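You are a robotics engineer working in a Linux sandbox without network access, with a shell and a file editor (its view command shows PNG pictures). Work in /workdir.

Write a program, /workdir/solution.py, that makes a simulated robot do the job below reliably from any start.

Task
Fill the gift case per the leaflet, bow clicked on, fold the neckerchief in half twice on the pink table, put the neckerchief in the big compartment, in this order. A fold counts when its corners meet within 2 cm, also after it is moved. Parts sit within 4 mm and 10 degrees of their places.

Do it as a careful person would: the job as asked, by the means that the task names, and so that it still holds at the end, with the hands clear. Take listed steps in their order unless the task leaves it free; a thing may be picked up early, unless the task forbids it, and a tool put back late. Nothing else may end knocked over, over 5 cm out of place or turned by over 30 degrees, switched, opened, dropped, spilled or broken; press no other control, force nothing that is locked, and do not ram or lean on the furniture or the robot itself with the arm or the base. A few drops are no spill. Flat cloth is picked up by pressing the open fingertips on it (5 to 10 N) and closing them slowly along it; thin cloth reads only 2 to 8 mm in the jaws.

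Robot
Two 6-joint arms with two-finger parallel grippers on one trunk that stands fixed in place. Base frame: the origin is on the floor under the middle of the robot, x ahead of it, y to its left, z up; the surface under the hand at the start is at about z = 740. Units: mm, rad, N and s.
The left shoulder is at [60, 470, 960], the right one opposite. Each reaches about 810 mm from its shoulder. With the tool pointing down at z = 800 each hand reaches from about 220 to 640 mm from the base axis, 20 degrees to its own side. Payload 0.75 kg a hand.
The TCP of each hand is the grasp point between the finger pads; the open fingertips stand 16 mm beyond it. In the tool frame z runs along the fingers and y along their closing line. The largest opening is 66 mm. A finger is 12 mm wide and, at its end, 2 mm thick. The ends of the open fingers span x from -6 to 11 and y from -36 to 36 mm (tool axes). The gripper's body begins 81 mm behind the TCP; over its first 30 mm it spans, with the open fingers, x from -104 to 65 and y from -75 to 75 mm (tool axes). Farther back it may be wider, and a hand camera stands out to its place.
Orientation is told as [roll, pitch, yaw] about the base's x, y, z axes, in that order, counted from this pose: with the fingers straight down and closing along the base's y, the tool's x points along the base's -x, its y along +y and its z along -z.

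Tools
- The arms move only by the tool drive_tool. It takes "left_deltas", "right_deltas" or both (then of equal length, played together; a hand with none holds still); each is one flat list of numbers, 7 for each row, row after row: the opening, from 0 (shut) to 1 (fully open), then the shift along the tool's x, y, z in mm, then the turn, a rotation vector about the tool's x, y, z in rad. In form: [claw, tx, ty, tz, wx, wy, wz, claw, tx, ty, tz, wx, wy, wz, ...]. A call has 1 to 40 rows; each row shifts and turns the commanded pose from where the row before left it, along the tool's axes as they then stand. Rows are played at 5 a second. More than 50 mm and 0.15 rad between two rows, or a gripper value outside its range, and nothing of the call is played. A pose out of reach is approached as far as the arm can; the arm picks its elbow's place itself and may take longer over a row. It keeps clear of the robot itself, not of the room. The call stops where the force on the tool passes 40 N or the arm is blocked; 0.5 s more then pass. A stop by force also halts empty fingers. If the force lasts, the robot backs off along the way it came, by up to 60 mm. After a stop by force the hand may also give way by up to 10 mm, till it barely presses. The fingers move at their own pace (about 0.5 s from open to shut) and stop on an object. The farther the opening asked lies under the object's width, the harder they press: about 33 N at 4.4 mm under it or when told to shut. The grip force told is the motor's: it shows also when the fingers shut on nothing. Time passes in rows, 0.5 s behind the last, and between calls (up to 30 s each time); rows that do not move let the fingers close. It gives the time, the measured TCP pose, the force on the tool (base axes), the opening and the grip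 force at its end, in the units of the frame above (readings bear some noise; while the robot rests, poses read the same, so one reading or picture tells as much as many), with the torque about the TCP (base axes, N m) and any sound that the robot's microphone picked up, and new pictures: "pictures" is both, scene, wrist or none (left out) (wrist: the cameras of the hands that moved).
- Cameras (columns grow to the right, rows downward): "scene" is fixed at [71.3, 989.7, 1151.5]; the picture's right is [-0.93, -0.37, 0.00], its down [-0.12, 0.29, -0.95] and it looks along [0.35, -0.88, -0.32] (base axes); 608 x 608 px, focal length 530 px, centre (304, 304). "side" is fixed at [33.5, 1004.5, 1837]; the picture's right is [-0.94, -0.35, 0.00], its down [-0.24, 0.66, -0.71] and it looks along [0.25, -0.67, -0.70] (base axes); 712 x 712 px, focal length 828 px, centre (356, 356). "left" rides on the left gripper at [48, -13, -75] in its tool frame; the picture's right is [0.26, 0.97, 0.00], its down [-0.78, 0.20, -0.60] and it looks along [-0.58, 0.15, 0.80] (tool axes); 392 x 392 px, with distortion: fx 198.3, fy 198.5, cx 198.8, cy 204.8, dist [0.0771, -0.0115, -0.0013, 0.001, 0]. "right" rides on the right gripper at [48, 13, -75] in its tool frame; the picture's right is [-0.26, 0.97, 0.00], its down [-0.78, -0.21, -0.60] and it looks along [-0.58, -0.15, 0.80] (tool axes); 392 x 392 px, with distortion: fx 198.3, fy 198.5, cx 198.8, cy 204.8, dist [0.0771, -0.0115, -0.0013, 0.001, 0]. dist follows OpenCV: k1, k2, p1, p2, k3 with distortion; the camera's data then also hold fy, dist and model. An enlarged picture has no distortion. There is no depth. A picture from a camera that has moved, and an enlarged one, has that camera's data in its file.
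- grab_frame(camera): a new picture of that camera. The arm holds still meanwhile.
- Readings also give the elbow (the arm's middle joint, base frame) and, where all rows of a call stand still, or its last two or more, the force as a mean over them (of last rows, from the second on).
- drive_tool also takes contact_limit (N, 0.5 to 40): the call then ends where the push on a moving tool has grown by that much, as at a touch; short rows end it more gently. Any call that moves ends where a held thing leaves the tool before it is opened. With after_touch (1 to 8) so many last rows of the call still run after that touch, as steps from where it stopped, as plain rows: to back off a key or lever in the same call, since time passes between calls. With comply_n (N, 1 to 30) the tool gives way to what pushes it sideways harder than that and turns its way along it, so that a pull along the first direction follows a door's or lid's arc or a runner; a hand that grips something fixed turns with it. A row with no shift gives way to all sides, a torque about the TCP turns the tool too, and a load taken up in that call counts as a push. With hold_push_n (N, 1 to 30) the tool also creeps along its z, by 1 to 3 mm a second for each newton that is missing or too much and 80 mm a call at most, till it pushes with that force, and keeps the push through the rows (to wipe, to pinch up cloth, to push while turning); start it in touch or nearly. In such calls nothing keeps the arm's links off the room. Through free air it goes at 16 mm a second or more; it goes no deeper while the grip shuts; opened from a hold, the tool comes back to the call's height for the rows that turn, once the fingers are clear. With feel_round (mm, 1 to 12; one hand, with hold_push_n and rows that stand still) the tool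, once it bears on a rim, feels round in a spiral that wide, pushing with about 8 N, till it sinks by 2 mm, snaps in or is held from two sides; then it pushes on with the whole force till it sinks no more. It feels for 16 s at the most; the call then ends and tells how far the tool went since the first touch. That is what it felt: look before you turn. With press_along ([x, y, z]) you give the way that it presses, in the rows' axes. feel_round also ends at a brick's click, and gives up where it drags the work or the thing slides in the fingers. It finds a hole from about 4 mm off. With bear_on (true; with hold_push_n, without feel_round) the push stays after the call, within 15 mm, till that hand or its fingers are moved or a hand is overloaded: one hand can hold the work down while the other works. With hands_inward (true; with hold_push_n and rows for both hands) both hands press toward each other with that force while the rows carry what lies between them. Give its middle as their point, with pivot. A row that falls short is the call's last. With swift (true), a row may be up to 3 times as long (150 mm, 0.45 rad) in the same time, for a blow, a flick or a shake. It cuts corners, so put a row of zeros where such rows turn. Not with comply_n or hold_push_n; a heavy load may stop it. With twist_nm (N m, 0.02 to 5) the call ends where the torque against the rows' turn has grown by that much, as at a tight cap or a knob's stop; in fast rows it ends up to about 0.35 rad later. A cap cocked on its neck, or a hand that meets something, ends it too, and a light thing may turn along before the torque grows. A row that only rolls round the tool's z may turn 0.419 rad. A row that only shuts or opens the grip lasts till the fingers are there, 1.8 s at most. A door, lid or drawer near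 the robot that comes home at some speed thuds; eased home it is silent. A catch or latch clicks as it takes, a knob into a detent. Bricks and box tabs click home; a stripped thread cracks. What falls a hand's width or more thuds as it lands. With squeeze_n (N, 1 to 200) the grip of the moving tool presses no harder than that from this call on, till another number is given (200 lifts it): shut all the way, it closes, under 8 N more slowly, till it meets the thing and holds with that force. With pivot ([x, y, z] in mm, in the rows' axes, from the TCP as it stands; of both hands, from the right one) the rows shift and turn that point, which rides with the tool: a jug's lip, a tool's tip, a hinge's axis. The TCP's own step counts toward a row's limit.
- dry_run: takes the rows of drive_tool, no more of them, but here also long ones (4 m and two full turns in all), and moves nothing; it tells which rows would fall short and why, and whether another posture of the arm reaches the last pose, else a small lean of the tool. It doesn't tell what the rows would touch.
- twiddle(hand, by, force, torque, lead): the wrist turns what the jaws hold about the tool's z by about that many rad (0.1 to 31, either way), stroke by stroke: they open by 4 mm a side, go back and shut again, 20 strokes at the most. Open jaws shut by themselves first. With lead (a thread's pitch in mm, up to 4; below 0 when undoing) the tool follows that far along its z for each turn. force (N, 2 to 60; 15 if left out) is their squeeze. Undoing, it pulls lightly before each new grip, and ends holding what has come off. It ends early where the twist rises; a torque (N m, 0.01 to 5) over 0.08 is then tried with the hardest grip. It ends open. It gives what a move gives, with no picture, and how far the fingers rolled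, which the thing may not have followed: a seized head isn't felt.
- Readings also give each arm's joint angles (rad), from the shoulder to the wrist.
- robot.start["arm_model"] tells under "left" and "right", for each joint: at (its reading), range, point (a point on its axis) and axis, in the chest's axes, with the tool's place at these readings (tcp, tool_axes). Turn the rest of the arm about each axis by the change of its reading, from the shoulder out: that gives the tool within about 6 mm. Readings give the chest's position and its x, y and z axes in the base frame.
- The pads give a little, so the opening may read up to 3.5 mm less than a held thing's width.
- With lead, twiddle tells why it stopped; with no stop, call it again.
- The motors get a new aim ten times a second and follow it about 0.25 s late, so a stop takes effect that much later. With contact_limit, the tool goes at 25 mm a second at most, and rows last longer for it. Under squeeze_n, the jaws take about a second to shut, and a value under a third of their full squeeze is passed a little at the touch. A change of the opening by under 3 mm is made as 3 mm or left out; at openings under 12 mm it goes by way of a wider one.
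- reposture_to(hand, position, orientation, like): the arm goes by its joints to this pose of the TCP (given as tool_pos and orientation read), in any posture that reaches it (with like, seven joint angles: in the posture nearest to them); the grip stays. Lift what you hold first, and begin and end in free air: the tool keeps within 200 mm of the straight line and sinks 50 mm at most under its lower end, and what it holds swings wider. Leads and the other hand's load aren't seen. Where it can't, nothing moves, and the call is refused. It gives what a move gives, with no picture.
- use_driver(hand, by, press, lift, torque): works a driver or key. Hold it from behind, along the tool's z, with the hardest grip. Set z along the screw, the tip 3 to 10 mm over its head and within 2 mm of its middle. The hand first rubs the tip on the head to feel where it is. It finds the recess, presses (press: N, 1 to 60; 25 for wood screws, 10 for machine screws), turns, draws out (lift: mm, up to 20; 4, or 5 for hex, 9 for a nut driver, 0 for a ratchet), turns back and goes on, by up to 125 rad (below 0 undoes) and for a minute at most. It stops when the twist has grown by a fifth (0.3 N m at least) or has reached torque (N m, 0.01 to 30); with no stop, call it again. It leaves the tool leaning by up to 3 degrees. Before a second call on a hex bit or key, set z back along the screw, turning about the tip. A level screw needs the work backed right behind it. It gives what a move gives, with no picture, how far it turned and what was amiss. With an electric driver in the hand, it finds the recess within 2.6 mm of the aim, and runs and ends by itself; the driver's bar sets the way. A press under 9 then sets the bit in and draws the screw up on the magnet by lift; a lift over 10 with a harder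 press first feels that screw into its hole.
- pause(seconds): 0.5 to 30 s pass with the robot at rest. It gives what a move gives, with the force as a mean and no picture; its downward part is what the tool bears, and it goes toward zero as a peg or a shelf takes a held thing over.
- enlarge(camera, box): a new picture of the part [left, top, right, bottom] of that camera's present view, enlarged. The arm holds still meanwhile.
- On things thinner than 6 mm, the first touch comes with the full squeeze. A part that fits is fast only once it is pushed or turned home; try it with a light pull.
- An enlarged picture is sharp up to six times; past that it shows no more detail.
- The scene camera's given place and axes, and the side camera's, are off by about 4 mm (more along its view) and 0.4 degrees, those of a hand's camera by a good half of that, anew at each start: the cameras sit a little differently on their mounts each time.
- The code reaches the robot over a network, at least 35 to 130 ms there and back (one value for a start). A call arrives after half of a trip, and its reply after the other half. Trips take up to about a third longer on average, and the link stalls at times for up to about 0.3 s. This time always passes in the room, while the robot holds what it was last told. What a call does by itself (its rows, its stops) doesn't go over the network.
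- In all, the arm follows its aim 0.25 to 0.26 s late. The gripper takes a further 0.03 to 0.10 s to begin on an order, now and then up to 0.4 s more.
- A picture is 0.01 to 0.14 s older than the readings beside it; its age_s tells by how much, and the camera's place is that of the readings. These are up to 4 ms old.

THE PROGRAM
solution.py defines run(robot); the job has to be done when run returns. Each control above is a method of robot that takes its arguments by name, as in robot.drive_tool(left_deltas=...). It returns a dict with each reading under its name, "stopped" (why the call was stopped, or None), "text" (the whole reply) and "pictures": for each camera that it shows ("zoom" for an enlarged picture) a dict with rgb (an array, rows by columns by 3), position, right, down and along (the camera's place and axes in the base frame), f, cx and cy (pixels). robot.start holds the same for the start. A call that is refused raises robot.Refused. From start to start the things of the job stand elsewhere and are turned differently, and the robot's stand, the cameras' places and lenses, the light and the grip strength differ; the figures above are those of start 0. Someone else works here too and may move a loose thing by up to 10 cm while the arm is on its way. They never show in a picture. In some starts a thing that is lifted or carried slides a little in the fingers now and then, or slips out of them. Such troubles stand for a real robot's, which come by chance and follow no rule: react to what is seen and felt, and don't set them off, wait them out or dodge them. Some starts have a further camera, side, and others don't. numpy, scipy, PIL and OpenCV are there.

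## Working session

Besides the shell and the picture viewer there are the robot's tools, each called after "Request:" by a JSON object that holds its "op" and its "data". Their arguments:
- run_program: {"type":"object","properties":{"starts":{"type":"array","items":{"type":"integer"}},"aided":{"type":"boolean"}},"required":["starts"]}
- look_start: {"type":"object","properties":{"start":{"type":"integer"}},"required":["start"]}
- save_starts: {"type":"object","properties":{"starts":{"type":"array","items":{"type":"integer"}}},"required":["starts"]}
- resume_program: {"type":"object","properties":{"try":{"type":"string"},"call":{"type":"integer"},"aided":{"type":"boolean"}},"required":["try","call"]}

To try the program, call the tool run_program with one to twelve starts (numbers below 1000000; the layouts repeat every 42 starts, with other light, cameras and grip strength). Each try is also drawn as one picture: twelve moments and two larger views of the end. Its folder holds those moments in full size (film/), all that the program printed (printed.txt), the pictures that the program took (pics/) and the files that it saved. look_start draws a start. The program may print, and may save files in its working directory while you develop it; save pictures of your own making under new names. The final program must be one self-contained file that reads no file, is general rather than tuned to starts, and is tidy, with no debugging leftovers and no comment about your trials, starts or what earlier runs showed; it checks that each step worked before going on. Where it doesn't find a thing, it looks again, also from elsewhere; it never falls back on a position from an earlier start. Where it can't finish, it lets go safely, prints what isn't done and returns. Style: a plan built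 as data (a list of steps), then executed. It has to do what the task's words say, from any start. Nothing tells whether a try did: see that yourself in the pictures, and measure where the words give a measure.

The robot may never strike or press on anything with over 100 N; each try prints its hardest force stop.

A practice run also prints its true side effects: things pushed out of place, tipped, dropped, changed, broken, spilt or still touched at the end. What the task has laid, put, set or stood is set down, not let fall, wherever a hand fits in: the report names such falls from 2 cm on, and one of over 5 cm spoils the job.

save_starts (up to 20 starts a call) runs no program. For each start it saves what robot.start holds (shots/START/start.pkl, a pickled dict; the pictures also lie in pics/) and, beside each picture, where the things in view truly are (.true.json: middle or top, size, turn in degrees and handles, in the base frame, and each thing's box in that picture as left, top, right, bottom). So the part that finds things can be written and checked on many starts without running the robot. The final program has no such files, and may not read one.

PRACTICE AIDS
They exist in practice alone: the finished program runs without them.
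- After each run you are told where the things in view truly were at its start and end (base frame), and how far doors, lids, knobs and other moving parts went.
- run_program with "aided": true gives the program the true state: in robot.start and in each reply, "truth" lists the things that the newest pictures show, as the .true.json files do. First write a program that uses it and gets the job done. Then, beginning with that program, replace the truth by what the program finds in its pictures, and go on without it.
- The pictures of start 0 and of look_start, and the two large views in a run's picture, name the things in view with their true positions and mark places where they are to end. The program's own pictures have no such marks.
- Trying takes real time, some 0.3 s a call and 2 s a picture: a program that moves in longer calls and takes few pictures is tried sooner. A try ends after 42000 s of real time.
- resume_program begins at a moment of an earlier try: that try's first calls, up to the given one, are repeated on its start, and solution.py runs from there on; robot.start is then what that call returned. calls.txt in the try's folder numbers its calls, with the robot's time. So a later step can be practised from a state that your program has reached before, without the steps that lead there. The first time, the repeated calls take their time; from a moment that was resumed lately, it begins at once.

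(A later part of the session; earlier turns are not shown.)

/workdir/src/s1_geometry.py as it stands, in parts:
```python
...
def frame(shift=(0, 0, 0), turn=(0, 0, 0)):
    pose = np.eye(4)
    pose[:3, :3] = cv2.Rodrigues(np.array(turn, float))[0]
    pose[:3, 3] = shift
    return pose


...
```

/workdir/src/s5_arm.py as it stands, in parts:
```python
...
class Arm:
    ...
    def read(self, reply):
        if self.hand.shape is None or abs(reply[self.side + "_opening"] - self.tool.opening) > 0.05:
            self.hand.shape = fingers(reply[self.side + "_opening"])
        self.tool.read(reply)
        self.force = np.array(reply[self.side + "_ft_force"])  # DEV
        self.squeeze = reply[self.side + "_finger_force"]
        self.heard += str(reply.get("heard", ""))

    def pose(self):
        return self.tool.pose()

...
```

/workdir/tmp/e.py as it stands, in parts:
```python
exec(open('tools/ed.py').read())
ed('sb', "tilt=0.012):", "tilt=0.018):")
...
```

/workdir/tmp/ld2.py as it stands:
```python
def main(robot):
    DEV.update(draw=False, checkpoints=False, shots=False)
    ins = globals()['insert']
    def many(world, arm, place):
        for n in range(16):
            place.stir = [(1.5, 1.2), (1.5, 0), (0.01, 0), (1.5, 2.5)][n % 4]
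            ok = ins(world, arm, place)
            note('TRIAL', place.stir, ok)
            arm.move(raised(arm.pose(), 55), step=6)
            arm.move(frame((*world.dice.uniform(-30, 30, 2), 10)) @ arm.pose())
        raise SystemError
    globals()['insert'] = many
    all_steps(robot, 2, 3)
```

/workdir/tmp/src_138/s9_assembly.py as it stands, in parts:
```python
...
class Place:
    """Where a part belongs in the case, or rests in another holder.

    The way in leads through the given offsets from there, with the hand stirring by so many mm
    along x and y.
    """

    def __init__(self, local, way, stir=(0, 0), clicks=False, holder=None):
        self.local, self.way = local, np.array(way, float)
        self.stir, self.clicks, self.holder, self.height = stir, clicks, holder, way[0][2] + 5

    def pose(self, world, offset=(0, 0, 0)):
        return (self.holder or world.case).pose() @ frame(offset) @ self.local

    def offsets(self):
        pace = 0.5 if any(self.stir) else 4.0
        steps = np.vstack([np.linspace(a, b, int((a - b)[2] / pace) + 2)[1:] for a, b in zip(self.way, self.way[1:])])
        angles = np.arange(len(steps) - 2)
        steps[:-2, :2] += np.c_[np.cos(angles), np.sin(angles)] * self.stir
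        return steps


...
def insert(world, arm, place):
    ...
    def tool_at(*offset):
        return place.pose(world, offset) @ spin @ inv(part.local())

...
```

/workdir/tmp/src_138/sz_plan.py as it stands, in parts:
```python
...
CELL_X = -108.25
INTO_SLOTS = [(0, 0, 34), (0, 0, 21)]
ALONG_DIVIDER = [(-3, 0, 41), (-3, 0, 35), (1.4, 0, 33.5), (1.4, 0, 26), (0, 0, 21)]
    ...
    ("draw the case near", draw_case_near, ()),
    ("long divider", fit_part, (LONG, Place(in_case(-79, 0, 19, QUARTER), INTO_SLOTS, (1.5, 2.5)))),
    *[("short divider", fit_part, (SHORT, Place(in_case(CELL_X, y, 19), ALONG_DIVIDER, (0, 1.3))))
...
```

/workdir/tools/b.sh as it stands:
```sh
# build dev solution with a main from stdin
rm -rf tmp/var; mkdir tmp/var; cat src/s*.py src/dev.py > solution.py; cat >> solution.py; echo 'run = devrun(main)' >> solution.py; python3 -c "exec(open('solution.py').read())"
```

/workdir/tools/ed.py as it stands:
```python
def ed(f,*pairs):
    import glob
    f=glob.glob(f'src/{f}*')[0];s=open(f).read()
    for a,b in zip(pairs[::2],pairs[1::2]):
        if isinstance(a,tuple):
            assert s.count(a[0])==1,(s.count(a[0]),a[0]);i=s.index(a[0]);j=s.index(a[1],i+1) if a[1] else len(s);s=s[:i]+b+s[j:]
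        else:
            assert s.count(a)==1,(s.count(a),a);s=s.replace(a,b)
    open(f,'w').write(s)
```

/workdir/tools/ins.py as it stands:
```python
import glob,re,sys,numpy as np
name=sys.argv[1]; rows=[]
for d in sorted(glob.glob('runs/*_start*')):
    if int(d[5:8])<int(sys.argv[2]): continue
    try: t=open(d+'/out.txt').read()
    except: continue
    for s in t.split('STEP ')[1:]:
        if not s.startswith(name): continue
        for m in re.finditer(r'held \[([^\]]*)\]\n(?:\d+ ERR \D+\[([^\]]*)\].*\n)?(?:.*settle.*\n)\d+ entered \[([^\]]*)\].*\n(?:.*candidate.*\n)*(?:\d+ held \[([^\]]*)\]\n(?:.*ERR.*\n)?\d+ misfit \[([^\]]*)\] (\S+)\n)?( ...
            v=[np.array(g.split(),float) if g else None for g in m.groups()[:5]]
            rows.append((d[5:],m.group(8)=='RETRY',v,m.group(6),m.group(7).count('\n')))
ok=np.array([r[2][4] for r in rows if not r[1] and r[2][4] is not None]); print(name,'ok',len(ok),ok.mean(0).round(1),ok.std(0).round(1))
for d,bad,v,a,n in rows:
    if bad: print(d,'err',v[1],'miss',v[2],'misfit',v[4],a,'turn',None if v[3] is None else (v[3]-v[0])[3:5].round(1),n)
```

```bash
cd /workdir; for d in runs/143_*; do echo $d; grep TRIAL $d/out.txt | cut -d' ' -f3- | sort | uniq -c | tr -s ' \n' ' '; echo; done; python3 tools/ins.py 'long div' 143 | cut -c1-130
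```

```text
runs/143_start105
 2 (0.01, 0) False 2 (0.01, 0) True 4 (1.5, 0) True 2 (1.5, 1.2) False 2 (1.5, 1.2) True 2 (1.5, 2.5) False 2 (1.5, 2.5) True 
runs/143_start40
 3 (0.01, 0) False 1 (0.01, 0) True 4 (1.5, 0) True 1 (1.5, 1.2) False 3 (1.5, 1.2) True 2 (1.5, 2.5) False 2 (1.5, 2.5) True 
runs/143_start56
 3 (0.01, 0) False 1 (0.01, 0) True 4 (1.5, 0) False 2 (1.5, 1.2) False 2 (1.5, 1.2) True 1 (1.5, 2.5) False 3 (1.5, 2.5) True 
runs/143_start98
 4 (0.01, 0) False 3 (1.5, 0) False 1 (1.5, 0) True 2 (1.5, 1.2) False 2 (1.5, 1.2) True 2 (1.5, 2.5) False 2 (1.5, 2.5) True 
long div ok 31 [ 0.  -0.2 20.8] [0.3 0.4 1.5]
143_start105 err None miss [ 0.4 -0.7  1.2] misfit [ 0.1 -0.4 23.7] 3.63 turn [0.  3.6] 0
143_start105 err None miss [ 0.1  0.8 -1. ] misfit [-0.1  1.3 22.1] 4.66 turn [0.  4.6] 0
143_start105 err None miss [ 0.3 -0.2  2.3] misfit [ 0.4  0.1 24.8] 3.05 turn [0.  3.3] 0
143_start105 err None miss [-0.  -1.   0.1] misfit [-0.3 -0.5 22.9] 4.17 turn [0.1 4.4] 0
143_start105 err None miss [-0.  -0.8  1.1] misfit [-0.2 -0.4 23.8] 3.50 turn [-0.1  3.8] 0
143_start105 err None miss [-0.3 -0.8  2.7] misfit [-0.3 -0.1 25. ] 2.95 turn [0.  3.3] 0
143_start40 err None miss [ 0.1 -1.   2.4] misfit [-0.  -0.8 24.2] 3.19 turn [-0.1  3.6] 0
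143_start40 err None miss [ 1.6 -2.   3.7] misfit [ 0.9 -2.7 23.7] 3.59 turn [ 0.  -3.1] 0
143_start40 err None miss [ 0.3 -0.2  0.8] misfit [-0.1 -0.  23.6] 3.66 turn [0.  3.7] 0
143_start40 err None miss [-0.4  0.5 -0.7] misfit [-0.6  0.8 22. ] 4.65 turn [0.  4.7] 0
143_start40 err None miss [ 0.4 -0.4  0.4] misfit [ 0.3 -0.2 23.1] 4.03 turn [0. 4.] 0
143_start40 err None miss [ 0.   0.  -0.1] misfit [-0.1  0.6 23.5] 3.81 turn [0.  4.1] 0
143_start56 err None miss [ 0.9 -1.9  2.1] misfit [ 0.6 -3.3 21.2] 5.54 turn [ 0. -5.] 0
143_start56 err None miss [ 0.7 -0.1  1.7] misfit [ 0.4 -1.1 20. ] 6.12 turn [ 0.1 -5.9] 0
143_start56 err None miss [ 0.8 -0.8 -0.2] misfit [ 0.7 -3.  17.6] 7.81 turn [-0.1 -7.5] 0
143_start56 err None miss [ 0.2 -0.7  1.7] misfit [-0.1 -1.5 23.9] 3.79 turn [0.1 3.3] 0
143_start56 err None miss [ 0.5 -0.6  1.9] misfit [ 0.5 -1.  24.2] 3.68 turn [0.  3.3] 0
143_start56 err None miss [ 1.1 -0.6  1.7] misfit [ 1.2 -2.4 20.4] 6.00 turn [-0.1 -5.2] 0
143_start56 err None miss [ 1.8 -2.   2.4] misfit [ 1.7 -2.3 24.4] 3.61 turn [0.1 3. ] 0
143_start56 err None miss [0.7 0.1 1.7] misfit [ 0.6 -1.  20.7] 5.74 turn [-0.2 -5.7] 0
143_start56 err None miss [ 0.8 -2.   1.9] misfit [ 0.6 -3.  24.3] 3.67 turn [0.1 3.1] 0
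143_start56 err None miss [ 0.9 -2.   3. ] misfit [ 1.1 -3.  25.3] 3.03 turn [0.  2.7] 0
143_start98 err None miss [ 0.8 -1.9  2.8] misfit [ 0.5 -3.4 20.7] 6.01 turn [ 0.  -5.7] 0
143_start98 err None miss [ 2.  -1.2  1.7] misfit [ 1.8 -2.7 19.8] 6.43 turn [ 0.  -5.8] 0
143_start98 err None miss [-0.3  0.6 -0.4] misfit [-0.   0.4 22. ] 4.66 turn [0.  4.4] 0
143_start98 err None miss [ 0.1  2.4 -3.3] misfit [-0.  3. 20.] 6.06 turn [0.  5.3] 0
143_start98 err None miss [ 0.5 -2.   0.5] misfit [ 0.4 -3.6 17.2] 7.96 turn [ 0.1 -7.4] 0
143_start98 err None miss [ 0.1  0.9 -0.7] misfit [-0.5  1.3 22.3] 4.47 turn [-0.1  4.4] 0
143_start98 err None miss [ 1.  -1.8  2. ] misfit [ 0.6 -4.2 20.2] 6.19 turn [ 0.  -5.7] 0
143_start98 err None miss [0.1 1.1 0.3] misfit [-0.1 -1.  17.9] 7.22 turn [ 0.  -7.2] 0
143_start98 err None miss [1.4 0.7 0.2] misfit [ 1.8  2.1 22.7] 4.29 turn [0.  4.3] 0
143_start98 err None miss [ 0.5 -0.8  1.8] misfit [ 0.2 -2.4 20.3] 5.83 turn [ 0.  -5.3] 0
143_start98 err None miss [-2.   2.6 -3.1] misfit [-2.1  3.3 20.2] 5.93 turn [-0.1  5. ] 0
```

```bash
cd /workdir && python3 - <<'E'
exec(open('tools/ed.py').read())
ed('s9', '''    The way in leads through the given offsets from there, with the hand stirring by so many mm
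    along x and y.
''', '''    The way in leads through the given offsets from there (x, y, z and, if need be, a roll), with the
    hand stirring by so many mm along x and y.
''', '''    def pose(self, world, offset=(0, 0, 0)):
        return (self.holder or world.case).pose() @ frame(offset) @ self.local
''', '''    def pose(self, world, x=0, y=0, z=0, roll=0):
        return (self.holder or world.case).pose() @ frame((x, y, z), (roll, 0, 0)) @ self.local
''', 'place.pose(world, offset) @ spin', 'place.pose(world, *offset) @ spin')
ed('sz', 'INTO_SLOTS = [(0, 0, 34), (0, 0, 21)]', 'ONE_END_FIRST = [(0, 2.5, 40, 0.06), (0, 2.5, 29, 0.06), (0, -2.5, 27, 0.06), (0, -2.5, 21, 0.015), (0, 0, 20, 0)]',
   'INTO_SLOTS, (1.5, 2.5)', 'ONE_END_FIRST, (1.5, 0)')
E
grep -n "pose(world," src/*.py | cut -c1-140; sed -i 's/range(16)/range(8)/; s/place.stir = .*/pass/' tmp/ld2.py; sh tools/b.sh < tmp/ld2.py
```

```text
src/s9_assembly.py:204:        return place.pose(world, *offset) @ spin @ inv(part.local())
```

Request:
{"op": "run_program", "data": {"starts": [40,105,56,98], "aided": true}}

```text
start 40: the program ran to its end; ended at 264 s after 160 calls; force stops 0; side effects: wg long is still touched; picture: runs/144_start40/film.png
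truly, at the start (base frame, mm): long divider middle [415.0, 202.0, 765.0], turned 0.0 degrees; short divider middle [285.0, 333.0, 765.0], turned -90.0 degrees; short divider middle [285.0, 297.0, 765.0], turned -90.0 degrees; short divider middle [285.0, 261.0, 765.0], turned -90.0 degrees; greeting card middle [285.0, 369.0, 767.0], turned 0.0 degrees; soap box middle [504.0, 491.0, 779.0], turned -81.0 degrees; rose water bottle middle [700.0, 309.0, 785.0], turned -21.0 degrees; amber oil bottle middle [632.0, 225.0, 785.0], turned 95.0 degrees; incense box middle [584.0, 353.0, 779.0], turned 23.0 degrees; red bow middle [457.0, 330.0, 752.0], turned -5.0 degrees; neckerchief middle [389.0, -314.0, 740.0], its own corners [[210.0, -153.0, 740.0], [228.0, -493.0, 740.0], [568.0, -475.0, 740.0], [550.0, -135.0, 740.0]], 100% lying open; pink table top [580.0, -70.0, 740.0], turned -90.0 degrees; big compartment top [447.0, 45.0, 746.0], turned -90.0 degrees; gift case middle [415.0, 45.0, 765.0], turned -90.0 degrees
truly, at the end (base frame, mm): long divider middle [324.0, 21.0, 873.0], turned -88.0 degrees; short divider middle [285.0, 333.0, 765.0], turned -90.0 degrees; short divider middle [285.0, 297.0, 765.0], turned -90.0 degrees; short divider middle [285.0, 261.0, 765.0], turned -90.0 degrees; greeting card middle [285.0, 369.0, 767.0], turned 0.0 degrees; soap box middle [504.0, 491.0, 779.0], turned -81.0 degrees; rose water bottle middle [700.0, 309.0, 785.0], turned -21.0 degrees; amber oil bottle middle [632.0, 225.0, 785.0], turned 95.0 degrees; incense box middle [584.0, 353.0, 779.0], turned 23.0 degrees; red bow middle [457.0, 330.0, 752.0], turned -5.0 degrees; neckerchief middle [389.0, -314.0, 740.0], its own corners [[210.0, -153.0,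 740.0], [228.0, -493.0, 740.0], [568.0, -475.0, 740.0], [550.0, -135.0, 740.0]], 100% lying open; pink table top [580.0, -70.0, 740.0], turned -90.0 degrees; big compartment top [426.0, 57.0, 746.0], turned -87.0 degrees; gift case middle [395.0, 56.0, 765.0], turned -87.0 degrees; gift case leaflet middle [737.0, -44.0, 873.0], turned -95.0 degrees

start 105: the program ran to its end; ended at 246 s after 151 calls; force stops 0; side effects: wg long is still touched; picture: runs/144_start105/film.png
truly, at the start (base frame, mm): long divider middle [330.0, 277.0, 759.0], turned 5.0 degrees; short divider middle [285.0, 383.0, 765.0], turned -90.0 degrees; short divider middle [285.0, 347.0, 765.0], turned -90.0 degrees; short divider middle [285.0, 311.0, 765.0], turned -90.0 degrees; greeting card middle [285.0, 419.0, 767.0], turned 0.0 degrees; soap box middle [527.0, 305.0, 779.0], turned -95.0 degrees; rose water bottle middle [595.0, 329.0, 785.0], turned 92.0 degrees; amber oil bottle middle [574.0, 458.0, 785.0], turned -176.0 degrees; incense box middle [556.0, 392.0, 779.0], turned 60.0 degrees; red bow middle [470.0, 395.0, 752.0], turned -157.0 degrees; neckerchief middle [376.0, -246.0, 740.0], its own corners [[205.0, -77.0, 740.0], [207.0, -417.0, 740.0], [547.0, -415.0, 740.0], [545.0, -75.0, 740.0]], 100% lying open; pink table top [580.0, -20.0, 740.0], turned -90.0 degrees; big compartment top [447.0, 95.0, 746.0], turned -90.0 degrees; gift case middle [415.0, 95.0, 765.0], turned -90.0 degrees
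truly, at the end (base frame, mm): long divider middle [359.0, 68.0, 831.0], turned -88.0 degrees; short divider middle [285.0, 383.0, 765.0], turned -90.0 degrees; short divider middle [285.0, 347.0, 765.0], turned -90.0 degrees; short divider middle [285.0, 311.0, 765.0], turned -90.0 degrees; greeting card middle [285.0, 419.0, 767.0], turned 0.0 degrees; soap box middle [527.0, 305.0, 779.0], turned -95.0 degrees; rose water bottle middle [595.0, 329.0, 785.0], turned 92.0 degrees; amber oil bottle middle [574.0, 458.0, 785.0], turned -176.0 degrees; incense box middle [556.0, 392.0, 779.0], turned 60.0 degrees; red bow middle [470.0, 395.0, 752.0], turned -157.0 degrees; neckerchief middle [376.0, -246.0, 740.0], its own corners [[205.0, -77.0, 740.0], [207.0, -417.0, 740.0], [547.0, -415.0, 740.0], [545.0, -75.0, 740.0]], 100% lying open; pink table top [580.0, -20.0, 740.0], turned -90.0 degrees; big compartment top [448.0, 87.0, 746.0], turned -88.0 degrees; gift case middle [416.0, 86.0, 765.0], turned -88.0 degrees; gift case leaflet middle [790.0, 73.0, 873.0], turned -79.0 degrees

start 56: the program ran to its end; ended at 264 s after 159 calls; force stops 0; side effects: wg long is still touched; picture: runs/144_start56/film.png
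truly, at the start (base frame, mm): long divider middle [572.0, 318.0, 759.0], turned 133.0 degrees; short divider middle [285.0, 333.0, 765.0], turned -90.0 degrees; short divider middle [285.0, 297.0, 765.0], turned -90.0 degrees; short divider middle [285.0, 261.0, 765.0], turned -90.0 degrees; greeting card middle [285.0, 369.0, 767.0], turned 0.0 degrees; soap box middle [258.0, 213.0, 779.0], turned -171.0 degrees; rose water bottle middle [377.0, 393.0, 785.0], turned 156.0 degrees; amber oil bottle middle [630.0, 460.0, 785.0], turned -175.0 degrees; incense box middle [473.0, 514.0, 779.0], turned 95.0 degrees; red bow middle [447.0, 396.0, 752.0], turned 163.0 degrees; neckerchief middle [394.0, -317.0, 740.0], its own corners [[233.0, -138.0, 740.0], [215.0, -478.0, 740.0], [555.0, -496.0, 740.0], [573.0, -156.0, 740.0]], 100% lying open; pink table top [580.0, -70.0, 740.0], turned -90.0 degrees; big compartment top [447.0, 45.0, 746.0], turned -90.0 degrees; gift case middle [415.0, 45.0, 765.0], turned -90.0 degrees; gift case leaflet middle [769.0, 128.0, 873.0], turned -89.0 degrees
truly, at the end (base frame, mm): long divider middle [298.0, 66.0, 828.0], turned 95.0 degrees; short divider middle [285.0, 333.0, 765.0], turned -90.0 degrees; short divider middle [285.0, 297.0, 765.0], turned -90.0 degrees; short divider middle [285.0, 261.0, 765.0], turned -90.0 degrees; greeting card middle [285.0, 369.0, 767.0], turned 0.0 degrees; soap box middle [258.0, 213.0, 779.0], turned -171.0 degrees; rose water bottle middle [377.0, 393.0, 785.0], turned 156.0 degrees; amber oil bottle middle [630.0, 460.0, 785.0], turned -175.0 degrees; incense box middle [473.0, 514.0, 779.0], turned 95.0 degrees; red bow middle [447.0, 396.0, 752.0], turned 163.0 degrees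; neckerchief middle [394.0, -317.0, 740.0], its own corners [[233.0, -138.0, 740.0], [215.0, -478.0, 740.0], [555.0, -496.0, 740.0], [573.0, -156.0, 740.0]], 100% lying open; pink table top [580.0, -70.0, 740.0], turned -90.0 degrees; big compartment top [429.0, 50.0, 746.0], turned -86.0 degrees; gift case middle [397.0, 47.0, 765.0], turned -86.0 degrees

start 98: the program ran to its end; ended at 264 s after 164 calls; force stops 0; side effects: wg long is still touched; picture: runs/144_start98/film.png
truly, at the start (base frame, mm): long divider middle [572.0, 318.0, 759.0], turned 133.0 degrees; short divider middle [285.0, 333.0, 765.0], turned -90.0 degrees; short divider middle [285.0, 297.0, 765.0], turned -90.0 degrees; short divider middle [285.0, 261.0, 765.0], turned -90.0 degrees; greeting card middle [285.0, 369.0, 767.0], turned 0.0 degrees; soap box middle [258.0, 213.0, 779.0], turned -171.0 degrees; rose water bottle middle [377.0, 393.0, 785.0], turned 156.0 degrees; amber oil bottle middle [630.0, 460.0, 785.0], turned -175.0 degrees; incense box middle [473.0, 514.0, 779.0], turned 95.0 degrees; red bow middle [447.0, 396.0, 752.0], turned 163.0 degrees; neckerchief middle [394.0, -317.0, 740.0], its own corners [[233.0, -138.0, 740.0], [215.0, -478.0, 740.0], [555.0, -496.0, 740.0], [573.0, -156.0, 740.0]], 100% lying open; pink table top [580.0, -70.0, 740.0], turned -90.0 degrees; big compartment top [447.0, 45.0, 746.0], turned -90.0 degrees; gift case middle [415.0, 45.0, 765.0], turned -90.0 degrees; gift case leaflet middle [769.0, 128.0, 873.0], turned -89.0 degrees
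truly, at the end (base frame, mm): long divider middle [310.0, 40.0, 830.0], turned 92.0 degrees; short divider middle [285.0, 333.0, 765.0], turned -90.0 degrees; short divider middle [285.0, 297.0, 765.0], turned -90.0 degrees; short divider middle [285.0, 261.0, 765.0], turned -90.0 degrees; greeting card middle [285.0, 369.0, 767.0], turned 0.0 degrees; soap box middle [258.0, 213.0, 779.0], turned -171.0 degrees; rose water bottle middle [377.0, 393.0, 785.0], turned 156.0 degrees; amber oil bottle middle [630.0, 460.0, 785.0], turned -175.0 degrees; incense box middle [473.0, 514.0, 779.0], turned 95.0 degrees; red bow middle [447.0, 396.0, 752.0], turned 163.0 degrees; neckerchief middle [394.0, -317.0, 740.0], its own corners [[233.0, -138.0, 740.0], [215.0, -478.0, 740.0], [555.0, -496.0, 740.0], [573.0, -156.0, 740.0]], 100% lying open; pink table top [580.0, -70.0, 740.0], turned -90.0 degrees; big compartment top [425.0, 58.0, 746.0], turned -88.0 degrees; gift case middle [394.0, 57.0, 765.0], turned -88.0 degrees
```

```bash
cd /workdir; for d in runs/144_*; do echo $d; grep TRIAL $d/out.txt | cut -d' ' -f3- | sort | uniq -c | tr -s ' \n' ' '; echo; done; python3 tools/ins.py 'long div' 144 | cut -c1-130; grep -h "ERR gift" runs/*_start{10,52,94}/out.txt 2>/dev/null | cut -c1-130 | tail -2
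```

```text
runs/144_start105
 2 (1.5, 0) False 6 (1.5, 0) True 
runs/144_start40
 3 (1.5, 0) False 5 (1.5, 0) True 
runs/144_start56
 4 (1.5, 0) False 4 (1.5, 0) True 
runs/144_start98
 2 (1.5, 0) False 6 (1.5, 0) True 
long div ok 21 [-0.  -0.  21.1] [0.2 0.4 0.7]
144_start105 err [0.5 0.2 0.2] miss [ 0.6 -2.   2.9] misfit [ 0.6 -0.7 24. ] 2.43 turn [0.  2.6] 0
144_start105 err [ 0.3  0.3 -0.2] miss [ 1.1 -3.   3.4] misfit [ 1.2 -1.  24.7] 2.98 turn [0. 3.] 0
144_start40 err [ 0.3 -1.3  0.2] miss [ 1.1 -4.   4.2] misfit [ 1.3 -1.5 25.2] 2.48 turn [0.  2.9] 0
144_start40 err [ 0.  -0.6  0.2] miss [ 1.6 -3.1  3.6] misfit [ 1.3 -1.5 25.3] 2.36 turn [0.  2.7] 0
144_start40 err [ 0.2 -0.6 -0.2] miss [ 1.4 -3.9  3.1] misfit [ 1.2 -1.1 24.6] 2.76 turn [0.  2.8] 0
144_start56 err [0.1 1.2 0.8] miss [-0.2 -4.6  4.5] misfit [-0.4 -6.2 22.3] 5.12 turn [ 0.  -4.5] 0
144_start56 err [-0.3  0.1  0.9] miss [ 0.7 -3.   5.2] misfit None None turn None 0
144_start56 err [-0.6  0.6  0.5] miss [ 0.9 -2.9  3. ] misfit [ 1.1 -0.2 24.3] 3.00 turn [-0.1  3.1] 0
144_start56 err [-0.1  0.3  0.6] miss [ 1.6 -4.4  3.8] misfit [ 1.5 -0.6 24.9] 2.75 turn [-0.1  2.6] 0
144_start98 err [-0.  -0.4 -0. ] miss [-0.  -3.1 -0.6] misfit [-0.2 -0.9 20.9] 3.48 turn [0.  3.3] 0
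144_start98 err [0.6 0.4 0.1] miss [ 1.6 -3.3  2.3] misfit [ 1.5 -1.  23.4] 3.43 turn [0.  3.6] 0
41 ERR gift  [  0.   0. -25.] 0; leaflet @[657.  14. 740.] 7; soap  [-1.6  1.1  0. ] 0; incen [  392.8 -1055.7     0. ] -32; rose 
```

```bash
cd /workdir && ls && wc -l src/* && cat tools/b.sh tools/f.sh tools/c.sh && cat tmp/ld2.py tmp/full.py
```

```text
exp
pics
runs
shots
solution.py
src
start0
tmp
tools
   224 src/dev.py
   126 src/s1_geometry.py
   155 src/s2_shapes.py
   125 src/s3_belief.py
   325 src/s4_vision.py
   153 src/s5_arm.py
   130 src/s6_world.py
   101 src/s7_routes.py
   180 src/s8_parts.py
   351 src/s9_assembly.py
   110 src/sa_sight.py
   192 src/sb_cloth.py
   225 src/sc_folding.py
    60 src/sz_plan.py
  2457 total
# build dev solution with a main from stdin
rm -rf tmp/var; mkdir tmp/var; cat src/s*.py src/dev.py > solution.py; cat >> solution.py; echo 'run = devrun(main)' >> solution.py; python3 -c "exec(open('solution.py').read())"
# final build
cat src/s*.py | grep -v '# DEV$' > solution.py; python3 -c "exec(open('solution.py').read())"; python3 -m pyflakes solution.py 2>/dev/null; grep -n -E "note\(|DEV|checkpoint" solution.py; wc solution.py
# cloth summary of a run
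for f in runs/$1_*/out.txt; do echo $(echo $f | cut -d/ -f2) $(grep -hE " (REL1|REL2|END4|FLAT4|INCASE4|SLID4|TROUBLE|FORCED|FAILED|RETRY|STOP)|Error" $f | awk '/gap/{print $2,$4,($2=="REL1"||$2=="END4"||$2=="INCASE4"?$7:""),($2=="INCASE4"?$NF:"");next}{$1="";print substr($0,1,60)";"}' | tr '\n' ' '); done
def main(robot):
    DEV.update(draw=False, checkpoints=False, shots=False)
    ins = globals()['insert']
    def many(world, arm, place):
        for n in range(8):
            pass
            ok = ins(world, arm, place)
            note('TRIAL', place.stir, ok)
            arm.move(raised(arm.pose(), 55), step=6)
            arm.move(frame((*world.dice.uniform(-30, 30, 2), 10)) @ arm.pose())
        raise SystemError
    globals()['insert'] = many
    all_steps(robot, 2, 3)
def main(robot):
    DEV.update(draw=False, checkpoints=True, shots=False)
    all_steps(robot)
```

```bash
cd /workdir && cat src/s9_assembly.py
```

```text
# ---------------------------------------------------------------------------------------------
# Filling the case
# ---------------------------------------------------------------------------------------------

class Place:
    """Where a part belongs in the case, or rests in another holder.

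    The way in leads through the given offsets from there (x, y, z and, if need be, a roll), with the
    hand stirring by so many mm along x and y.
    """

    def __init__(self, local, way, stir=(0, 0), clicks=False, holder=None):
        self.local, self.way = local, np.array(way, float)
        self.stir, self.clicks, self.holder, self.height = stir, clicks, holder, way[0][2] + 5

    def pose(self, world, x=0, y=0, z=0, roll=0):
        return (self.holder or world.case).pose() @ frame((x, y, z), (roll, 0, 0)) @ self.local

    def offsets(self):
        pace = 0.5 if any(self.stir) else 4.0
        steps = np.vstack([np.linspace(a, b, int((a - b)[2] / pace) + 2)[1:] for a, b in zip(self.way, self.way[1:])])
        angles = np.arange(len(steps) - 2)
        steps[:-2, :2] += np.c_[np.cos(angles), np.sin(angles)] * self.stir
        return steps


def strain(arm, pose, lift):
    """How awkward a pose is for the arm; infinite if it, or the pose so much higher, is out of reach."""
    lean = np.arccos(np.clip(-pose[2, 2], -1, 1))
    if lean > 1.25:
        return np.inf
    leeway = arm.leeway(pose)
    if leeway < 0.04 or not arm.reaches(raised(pose, lift)):
        return np.inf
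    return lean + 0.05 / leeway + abs(arm.tool.readings_at(pose)) @ (0, 0, 0, 0.1, 0, 0.08)


def best_turn(room, kind, pose, grasp, slack, lift):
    """Of the tool poses that the part's symmetry allows for a grasp: (cost, pose) of the best."""
    options = [pose @ yawed(angle) @ grasp for angle in spins(kind.symmetry)]
    best, points = (np.inf, None), finger_points(kind.width_in(inv(grasp)) + slack)
    for cost, option in sorted(((strain(room.arm, o, lift), o) for o in options), key=lambda entry: entry[0]):
        if cost >= best[0]:
            break
        gap = min(room.gap(apply(option, points), 15), room.arm_gap(option) - 6)
        if gap > 1 and cost + 2 / gap < best[0]:
            best = cost + 2 / gap, option
    return best


def plan_grasp(world, part, goal, lift):
    """The best (arm, tool pose) to take a part so that it can be set down at the goal."""
    kind, start, best = part.kind, part.pose(), (np.inf, None, None)
    for arm in [arm for arm in world.arms.values() if not arm.held]:
        room, later = (Room(world, arm, [part], alone) for alone in (not world.other(arm).held, True))
        for tilt in np.radians(sorted(range(-150, 151, 5), key=abs)):
            grasp = hand_at(kind.grip, 0, -tilt)
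            leans = [np.arccos(np.clip(-(pose @ grasp)[2, 2], -1, 1)) for pose in (start, goal) if pose[2, 2] > 0.9]
            if sum(leans) < best[0]:
                setting = best_turn(later, kind, goal, grasp, 8, lift)[0]
                if setting < best[0]:
                    taking, pose = best_turn(room, kind, start, grasp, 18, 25)
                    if setting + taking < best[0]:
                        best = setting + taking, arm, pose
    note("PLAN", part.name, best[0])  # DEV
    return best[1:]


def plan_edge_grasp(world, part):
    """The best (arm, tool pose) to take a plate that lies flat."""
    kind, options = part.kind, [(np.inf, None, None)]
    for arm in world.arms.values():
        room = Room(world, arm, [part, TABLE], alone=True)
        for x, flip, lean in itertools.product(kind.edges[2], spins(2), np.linspace(-0.6, 0.6, 9)):
            grasp = inv(kind.lying) @ on_top(hand_at((x, 0, 0), kind.edges[1] + flip, lean), 2)
            cost, pose = best_turn(room, kind, part.pose(), grasp, 18, 25)
            options.append((cost, arm, pose))
    return min(options, key=lambda option: option[0])[1:]


def around(node, margin):
    low, high = node.shape.low - margin, node.shape.high + margin
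    return apply(node.pose(), block(*zip(low, high)))


def sight_landmarks(world, arm, views):
    """Brings the case, and with it the arm's calibration, up to date."""
    world.track(world.case, views, on_table(0.8, 0.006))
    for node in world.racks + [part for part in world.parts if part.place and part.kind in (LONG, SHORT)]:
        world.fit(views, node, 0.55)
    if not arm.held:
        world.fit([view for view in views if view.camera.name == arm.side], arm.hand, 0.55)


def check_loose_parts(world, views):
    """Finds those parts again that have been moved."""
    gone = [part for part in world.parts if part in world.things and not part.parent
            and world.fit(views, part, np.inf) < UNSEEN - 0.05]
    if gone:
        note("GONE", [part.name for part in gone])  # DEV
        for part in gone:
            world.forget(part)
        table = TableMap(views, world.scene()[2:])
        for part in gone:
            find_part(world, part, table)


def take(world, part, arm, pose):
    """Picks the part up with the hand at that pose, or takes it over from the other hand."""
    if arm is None:
        if not part.parent:
            world.forget(part)
        raise Trouble("no way to grasp it")
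    note("take", part.name, arm.side, np.degrees(joints_for(arm.side, pose)), np.degrees(np.arccos(-pose[2, 2])))  # DEV
    kind, grasp, giver = part.kind, inv(part.pose()) @ pose, world.other(arm)
    width, back = kind.width_in(inv(grasp)), unit(UP - pose[2, 1] * pose[:3, 1])
    clear = ((apply(part.pose(), part.shape.points) - apply(pose, FINGERTIP)) @ back).max() + 14
    make_way(world, arm)
    arm.grip = min(width + 18, FULL_OPENING)
    travel(world, arm, within_reach(arm, frame(back * max(clear + 25, TABLE_Z + 135 - pose[2, 3])) @ pose))
    views = world.pictures(arm)
    sight_landmarks(world, arm, views)
    check_loose_parts(world, views)
    if part not in world.things or norm((part.pose() @ grasp - pose)[:3, 3]) > 8:
        raise Trouble("it has been moved")
    travel(world, arm, within_reach(arm, frame(back * clear) @ pose))
    views = world.pictures(arm, around(part, 25))
    sight_landmarks(world, arm, views)
    if not world.track(part, views, (1.5, 1.5, 1.5, 0.03, 0.03, 0.02) if giver.held else on_table(2, 0.05)):
        world.forget(part)
        raise Trouble("it is not where it was")
    compare(world, [part.name])  # DEV
    if not giver.held:
        read_writing(part, views[-1])
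    if norm(turn_of(inv(pose) @ part.pose() @ grasp)) > 0.2 or norm((part.pose() @ grasp - pose)[:3, 3]) > 10:
        raise Trouble("it has been moved")
    pose = part.pose() @ grasp
    arm.settle(frame(back * (clear - 9)) @ pose, 1.6)
    arm.settle(pose, 1.5, height=1.5)
    if kind.lies_flat(part.pose()):
        arm.move(raised(pose, -3), step=3)
        arm.push(-3 * UP)
    arm.set_grip(0, squeeze_n=kind.squeeze)
    note("gripped", arm.tool.opening, arm.squeeze, arm.force)  # DEV
    if abs(arm.tool.opening - width + 1) > 4.5 or arm.tool.opening < 0.3:
        arm.set_grip(min(width + 18, FULL_OPENING))
        arm.move(within_reach(arm, frame(back * clear) @ pose))
        raise Trouble("the fingers missed it")
    held = inv(grasp)
    held[[0, 2], 3] = (inv(arm.pose()) @ part.pose())[[0, 2], 3]
    part.put(arm.tool, held, kind.slip + (0.5, 0.25, 0.5, 0.013, 0.015, 0.013))
    part.place, arm.held = None, part
    if giver.held:
        giver.held = None
        giver.set_grip(FULL_OPENING)
        giver.move(giver.pose() @ frame((0, 0, -50)))
        park(world, giver)
    else:
        arm.move(raised(arm.pose(), 20))


def hold_out(world, arm):
    """Turns a plate that is held by its edges half way up, so that the other hand can take it by its faces."""
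    grasp = inv(arm.held.local())

    def cost(pose):
        return strain(arm, pose @ grasp, 40) + sum(strain(world.other(arm), pose @ hand_at((0, 0, 0), yaw), 40)
                                                   for yaw in spins(2))

    offers = [frame((340, 0, TABLE_Z + 160), (0, 0, yaw)) @ frame(turn=(roll, 0, 0))
              for yaw in spins(18) for roll in (0.78, -0.78)]
    travel(world, arm, min(offers, key=cost) @ grasp)


def sight_held(world, arm, place):
    """Measures the held part and its place together."""
    part = arm.held
    views = world.pictures(arm, np.r_[around(part, 5), apply(place.pose(world), centred(70, 70, 30))])
    sight_landmarks(world, arm, views)
    if arm.tool.opening < 0.3 or not world.track(part, views, part.kind.slip):
        raise Trouble("it is not in the hand")
    note("held", world.belief.mean[part.slots] * [1, 1, 1, 57, 57, 57])  # DEV
    compare(world, [part.name])  # DEV


def misfit(world, part, place):
    """How far the part is off its place: (shift, angle)."""
    pose = inv(place.pose(world)) @ part.pose()
    turns = spins(120 if part.kind.symmetry > 8 else part.kind.symmetry)
    return place.local[:3, :3] @ pose[:3, 3], min(norm(turn_of(yawed(angle) @ pose)) for angle in turns)


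def insert(world, arm, place):
    """One try at leading the held part into its place; tells whether it is in."""
    part, kind = arm.held, arm.held.kind
    pose = best_turn(Room(world, arm), kind, place.pose(world), inv(part.local()), 8, place.height)[1]
    if pose is None:
        raise Trouble("its place is out of reach")
    spin = inv(place.pose(world)) @ pose @ part.local()

    def tool_at(*offset):
        return place.pose(world, *offset) @ spin @ inv(part.local())

    def height():
        return misfit(world, part, place)[0][2]

    travel(world, arm, within_reach(arm, tool_at(0, 0, place.height + 6)))
    sight_held(world, arm, place)
    arm.settle(tool_at(*place.way[0]), point=part.local()[:3, 3])
    arm.heard = ""
    arm.follow([arm.tool.readings_at(tool_at(*offset)) for offset in place.offsets()])
    note("entered", (arm.pose() - tool_at(*place.way[-1]))[:3, 3], arm.force)  # DEV
    entered = height() < place.way[-1, 2] + 4.5
    if entered:
        sight_held(world, arm, place)
        shift, angle = misfit(world, part, place)
        note("misfit", shift, np.degrees(angle))  # DEV
        if any(place.stir):
            entered = norm(shift[:2]) < 3 and shift[2] < place.way[-1, 2] + 5 and angle * part.shape.radius < 4
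        else:
            arm.settle(tool_at(0, 0, 3), 1.0, part.local()[:3, 3])
    if entered:
        arm.move(tool_at(0, 0, -1.5), step=4)
        note("down", (arm.pose() - tool_at(0, 0, 0))[:3, 3], arm.force, arm.heard)  # DEV
        entered = height() < 4
    if place.clicks:
        for force in (10, 16, 22, 28, 34):
            if entered and not arm.heard:
                arm.push(-force * UP)
                note("push", force, height(), arm.force, arm.heard)  # DEV
        entered = bool(arm.heard)
        arm.move(raised(arm.pose(), 0.5))
    if not entered:
        note("RETRY", part.name)  # DEV
        arm.move(within_reach(arm, raised(arm.pose(), place.height - height())), step=5)
    return entered


def withdraw(arm, opening, height):
    """Opens the fingers and draws them straight up, till their tips are at that height."""
    arm.set_grip(min(opening, FULL_OPENING))
    arm.move(within_reach(arm, raised(arm.pose(), max(0, height - apply(arm.pose(), FINGER_POINTS)[:, 2].min()))))


def seat(world, arm, place):
    """Sets the held part into the place, lets go and measures where it has ended; in doubt, from a second spot too."""
    part, spread = arm.held, (1.5, 1.5, 1.5, 0.02, 0.02, 0.02)
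    if not any(insert(world, arm, place) for _ in range(5)):
        raise Trouble("it does not go in")
    width, arm.held = part.kind.width_in(part.local()), None
    part.put(None, part.pose(), spread)
    withdraw(arm, width + 9, around(part, 0)[:, 2].max() + 15)
    parent, released = None if place.holder else world.case, part.pose()
    for _ in range(2):
        views = world.pictures(arm, around(part, 30))
        sight_landmarks(world, arm, views)
        part.put(parent, inv(parent.pose()) @ released if parent else released, np.zeros(6))
        seen = world.track(part, views, spread)
        shift, angle = misfit(world, part, place)
        note("SEATED", part.name[:5], seen, shift, np.degrees(angle), "true", true_misfit(part, place))  # DEV
        if seen and norm(shift) < 3.3 and angle < 0.13:
            part.place = parent and place
            return
        arm.grip = FULL_OPENING
        travel(world, arm, within_reach(arm, raised(arm.pose(), 30) @ yawed(-0.5 * np.sign(arm.tool.joints[5]))))
    if not seen:
        world.forget(part)


def resting_places(world, arm):
    """Free rack slots and spots on the table where the held part could be set down."""
    part, room = arm.held, Room(world, arm, alone=True)
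    for rack, pose in free_slots(world, part):
        yield Place(pose, [(0, 0, 16), (0, 0, 5)], (1.5, 1.5), holder=rack)
    ground = world.add("table", None)
    circle = turned([(r, TABLE_Z + 14) for r in np.arange(0, part.shape.high[0] + 60, 15)])
    spots = block(np.arange(290, 560, 20), world.case.pose()[1, 3] + np.arange(-300, 460, 20), [0])
    for spot in sorted(spots, key=lambda spot: abs(norm((spot - SHOULDERS[arm.side])[:2]) - 430)):
        if room.gap(circle + spot) > 10:
            for stance, yaw in itertools.product((part.kind.standing, raised(part.kind.lying, 3)), spins(16)):
                yield Place(frame(spot + TABLE_Z * UP, (0, 0, yaw)) @ stance, [(0, 0, 16), (0, 0, 9)], holder=ground)


def let_go(world):
    """Sets down what the hands hold, and takes them clear."""
    put_cloth_down(world)
    for arm in world.arms.values():
        part = arm.held
        if part and arm.tool.opening < max(0.3, part.kind.width_in(part.local()) - 6):
            world.forget(part)
            part = arm.held = None
        if part:
            make_way(world, arm)
            room = Room(world, arm)
            place = next((place for place in resting_places(world, arm)
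                          if best_turn(room, part.kind, place.pose(world), inv(part.local()), 8, 30)[0] < 3), None)
            if place is None:
                raise Trouble("there is no room to set it down")
            seat(world, arm, place)
        elif arm.tip()[2] < TABLE_Z + 105:
            withdraw(arm, arm.tool.opening + 10, TABLE_Z + 110)
        if not arm.in_step and not arm.held:
            arm.resync()


def fit_part(world, kind, place):
    """Fetches a part of that kind and sets it into the place."""
    parts = [part for part in world.parts if part.kind is kind and not part.place]
    if not any(part in world.things for part in parts):
        search_for_parts(world)
    parts = [part for part in parts if part in world.things]
    if not parts:
        raise Trouble("it is not to be seen")
    part = min(parts, key=lambda part: (kind.lies_flat(part.pose()), norm(misfit(world, part, place)[0])))
    if kind.lies_flat(part.pose()):
        arm, pose = plan_edge_grasp(world, part)
        take(world, part, arm, pose)
        hold_out(world, arm)
    arm, pose = plan_grasp(world, part, place.pose(world), place.height)
    take(world, part, arm, pose)
    seat(world, arm, place)
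    if not part.place:
        raise Trouble("it does not sit right")


def draw_case_near(world):
    """Where the clip is at the very end of the arm's reach, pulls the case up to 3 cm nearer."""
    card, case = next(part for part in world.parts if part.kind is GREETING), world.case.pose()
    arm = min(world.arms.values(), key=lambda a: norm(card.pose()[:3, 3] - SHOULDERS[a.side]))
    excess = norm((apply(case, (PIN_X, CLIP_Y, 0)) - arm.tool.mount.pose()[:3, 3])[:2]) - 655
    handle = np.array([-112, 103.5 * np.sign(SHOULDERS[arm.side][1]), 0])
    room, hull = Room(world, arm, [world.case], alone=True), surface_points(CASE, 15) + (0, 0, 10)
    pulls = [unit(handle) * length for length in (30, 24, 18, 12) if length < excess]
    pulls = [pull for pull in pulls if room.gap(apply(case, hull + pull)) > 7]
    grasp = hand_at(handle + (0, 0, 22), 0)
    if not pulls or not arm.reaches(case @ grasp) or room.gap(apply(case @ grasp, finger_points(24))) < 4:
        return
    make_way(world, arm)
    arm.grip = 24
    travel(world, arm, raised(case @ grasp, 30))
    arm.settle(raised(case @ grasp, 20), 2.0)
    arm.move(case @ grasp)
    arm.set_grip(0, squeeze_n=30)
    arm.move(case @ frame(pulls[0]) @ inv(case) @ arm.pose(), step=4)
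    world.case.anchor = world.case.anchor @ frame(pulls[0])
    arm.set_grip(18)
    arm.move(raised(arm.pose(), 60))
    world.track(world.case, world.pictures(arm, around(world.case, 20)), on_table(4, 0.03))
    note("PULLED", inv(case) @ world.case.pose()[:, 3])  # DEV
```

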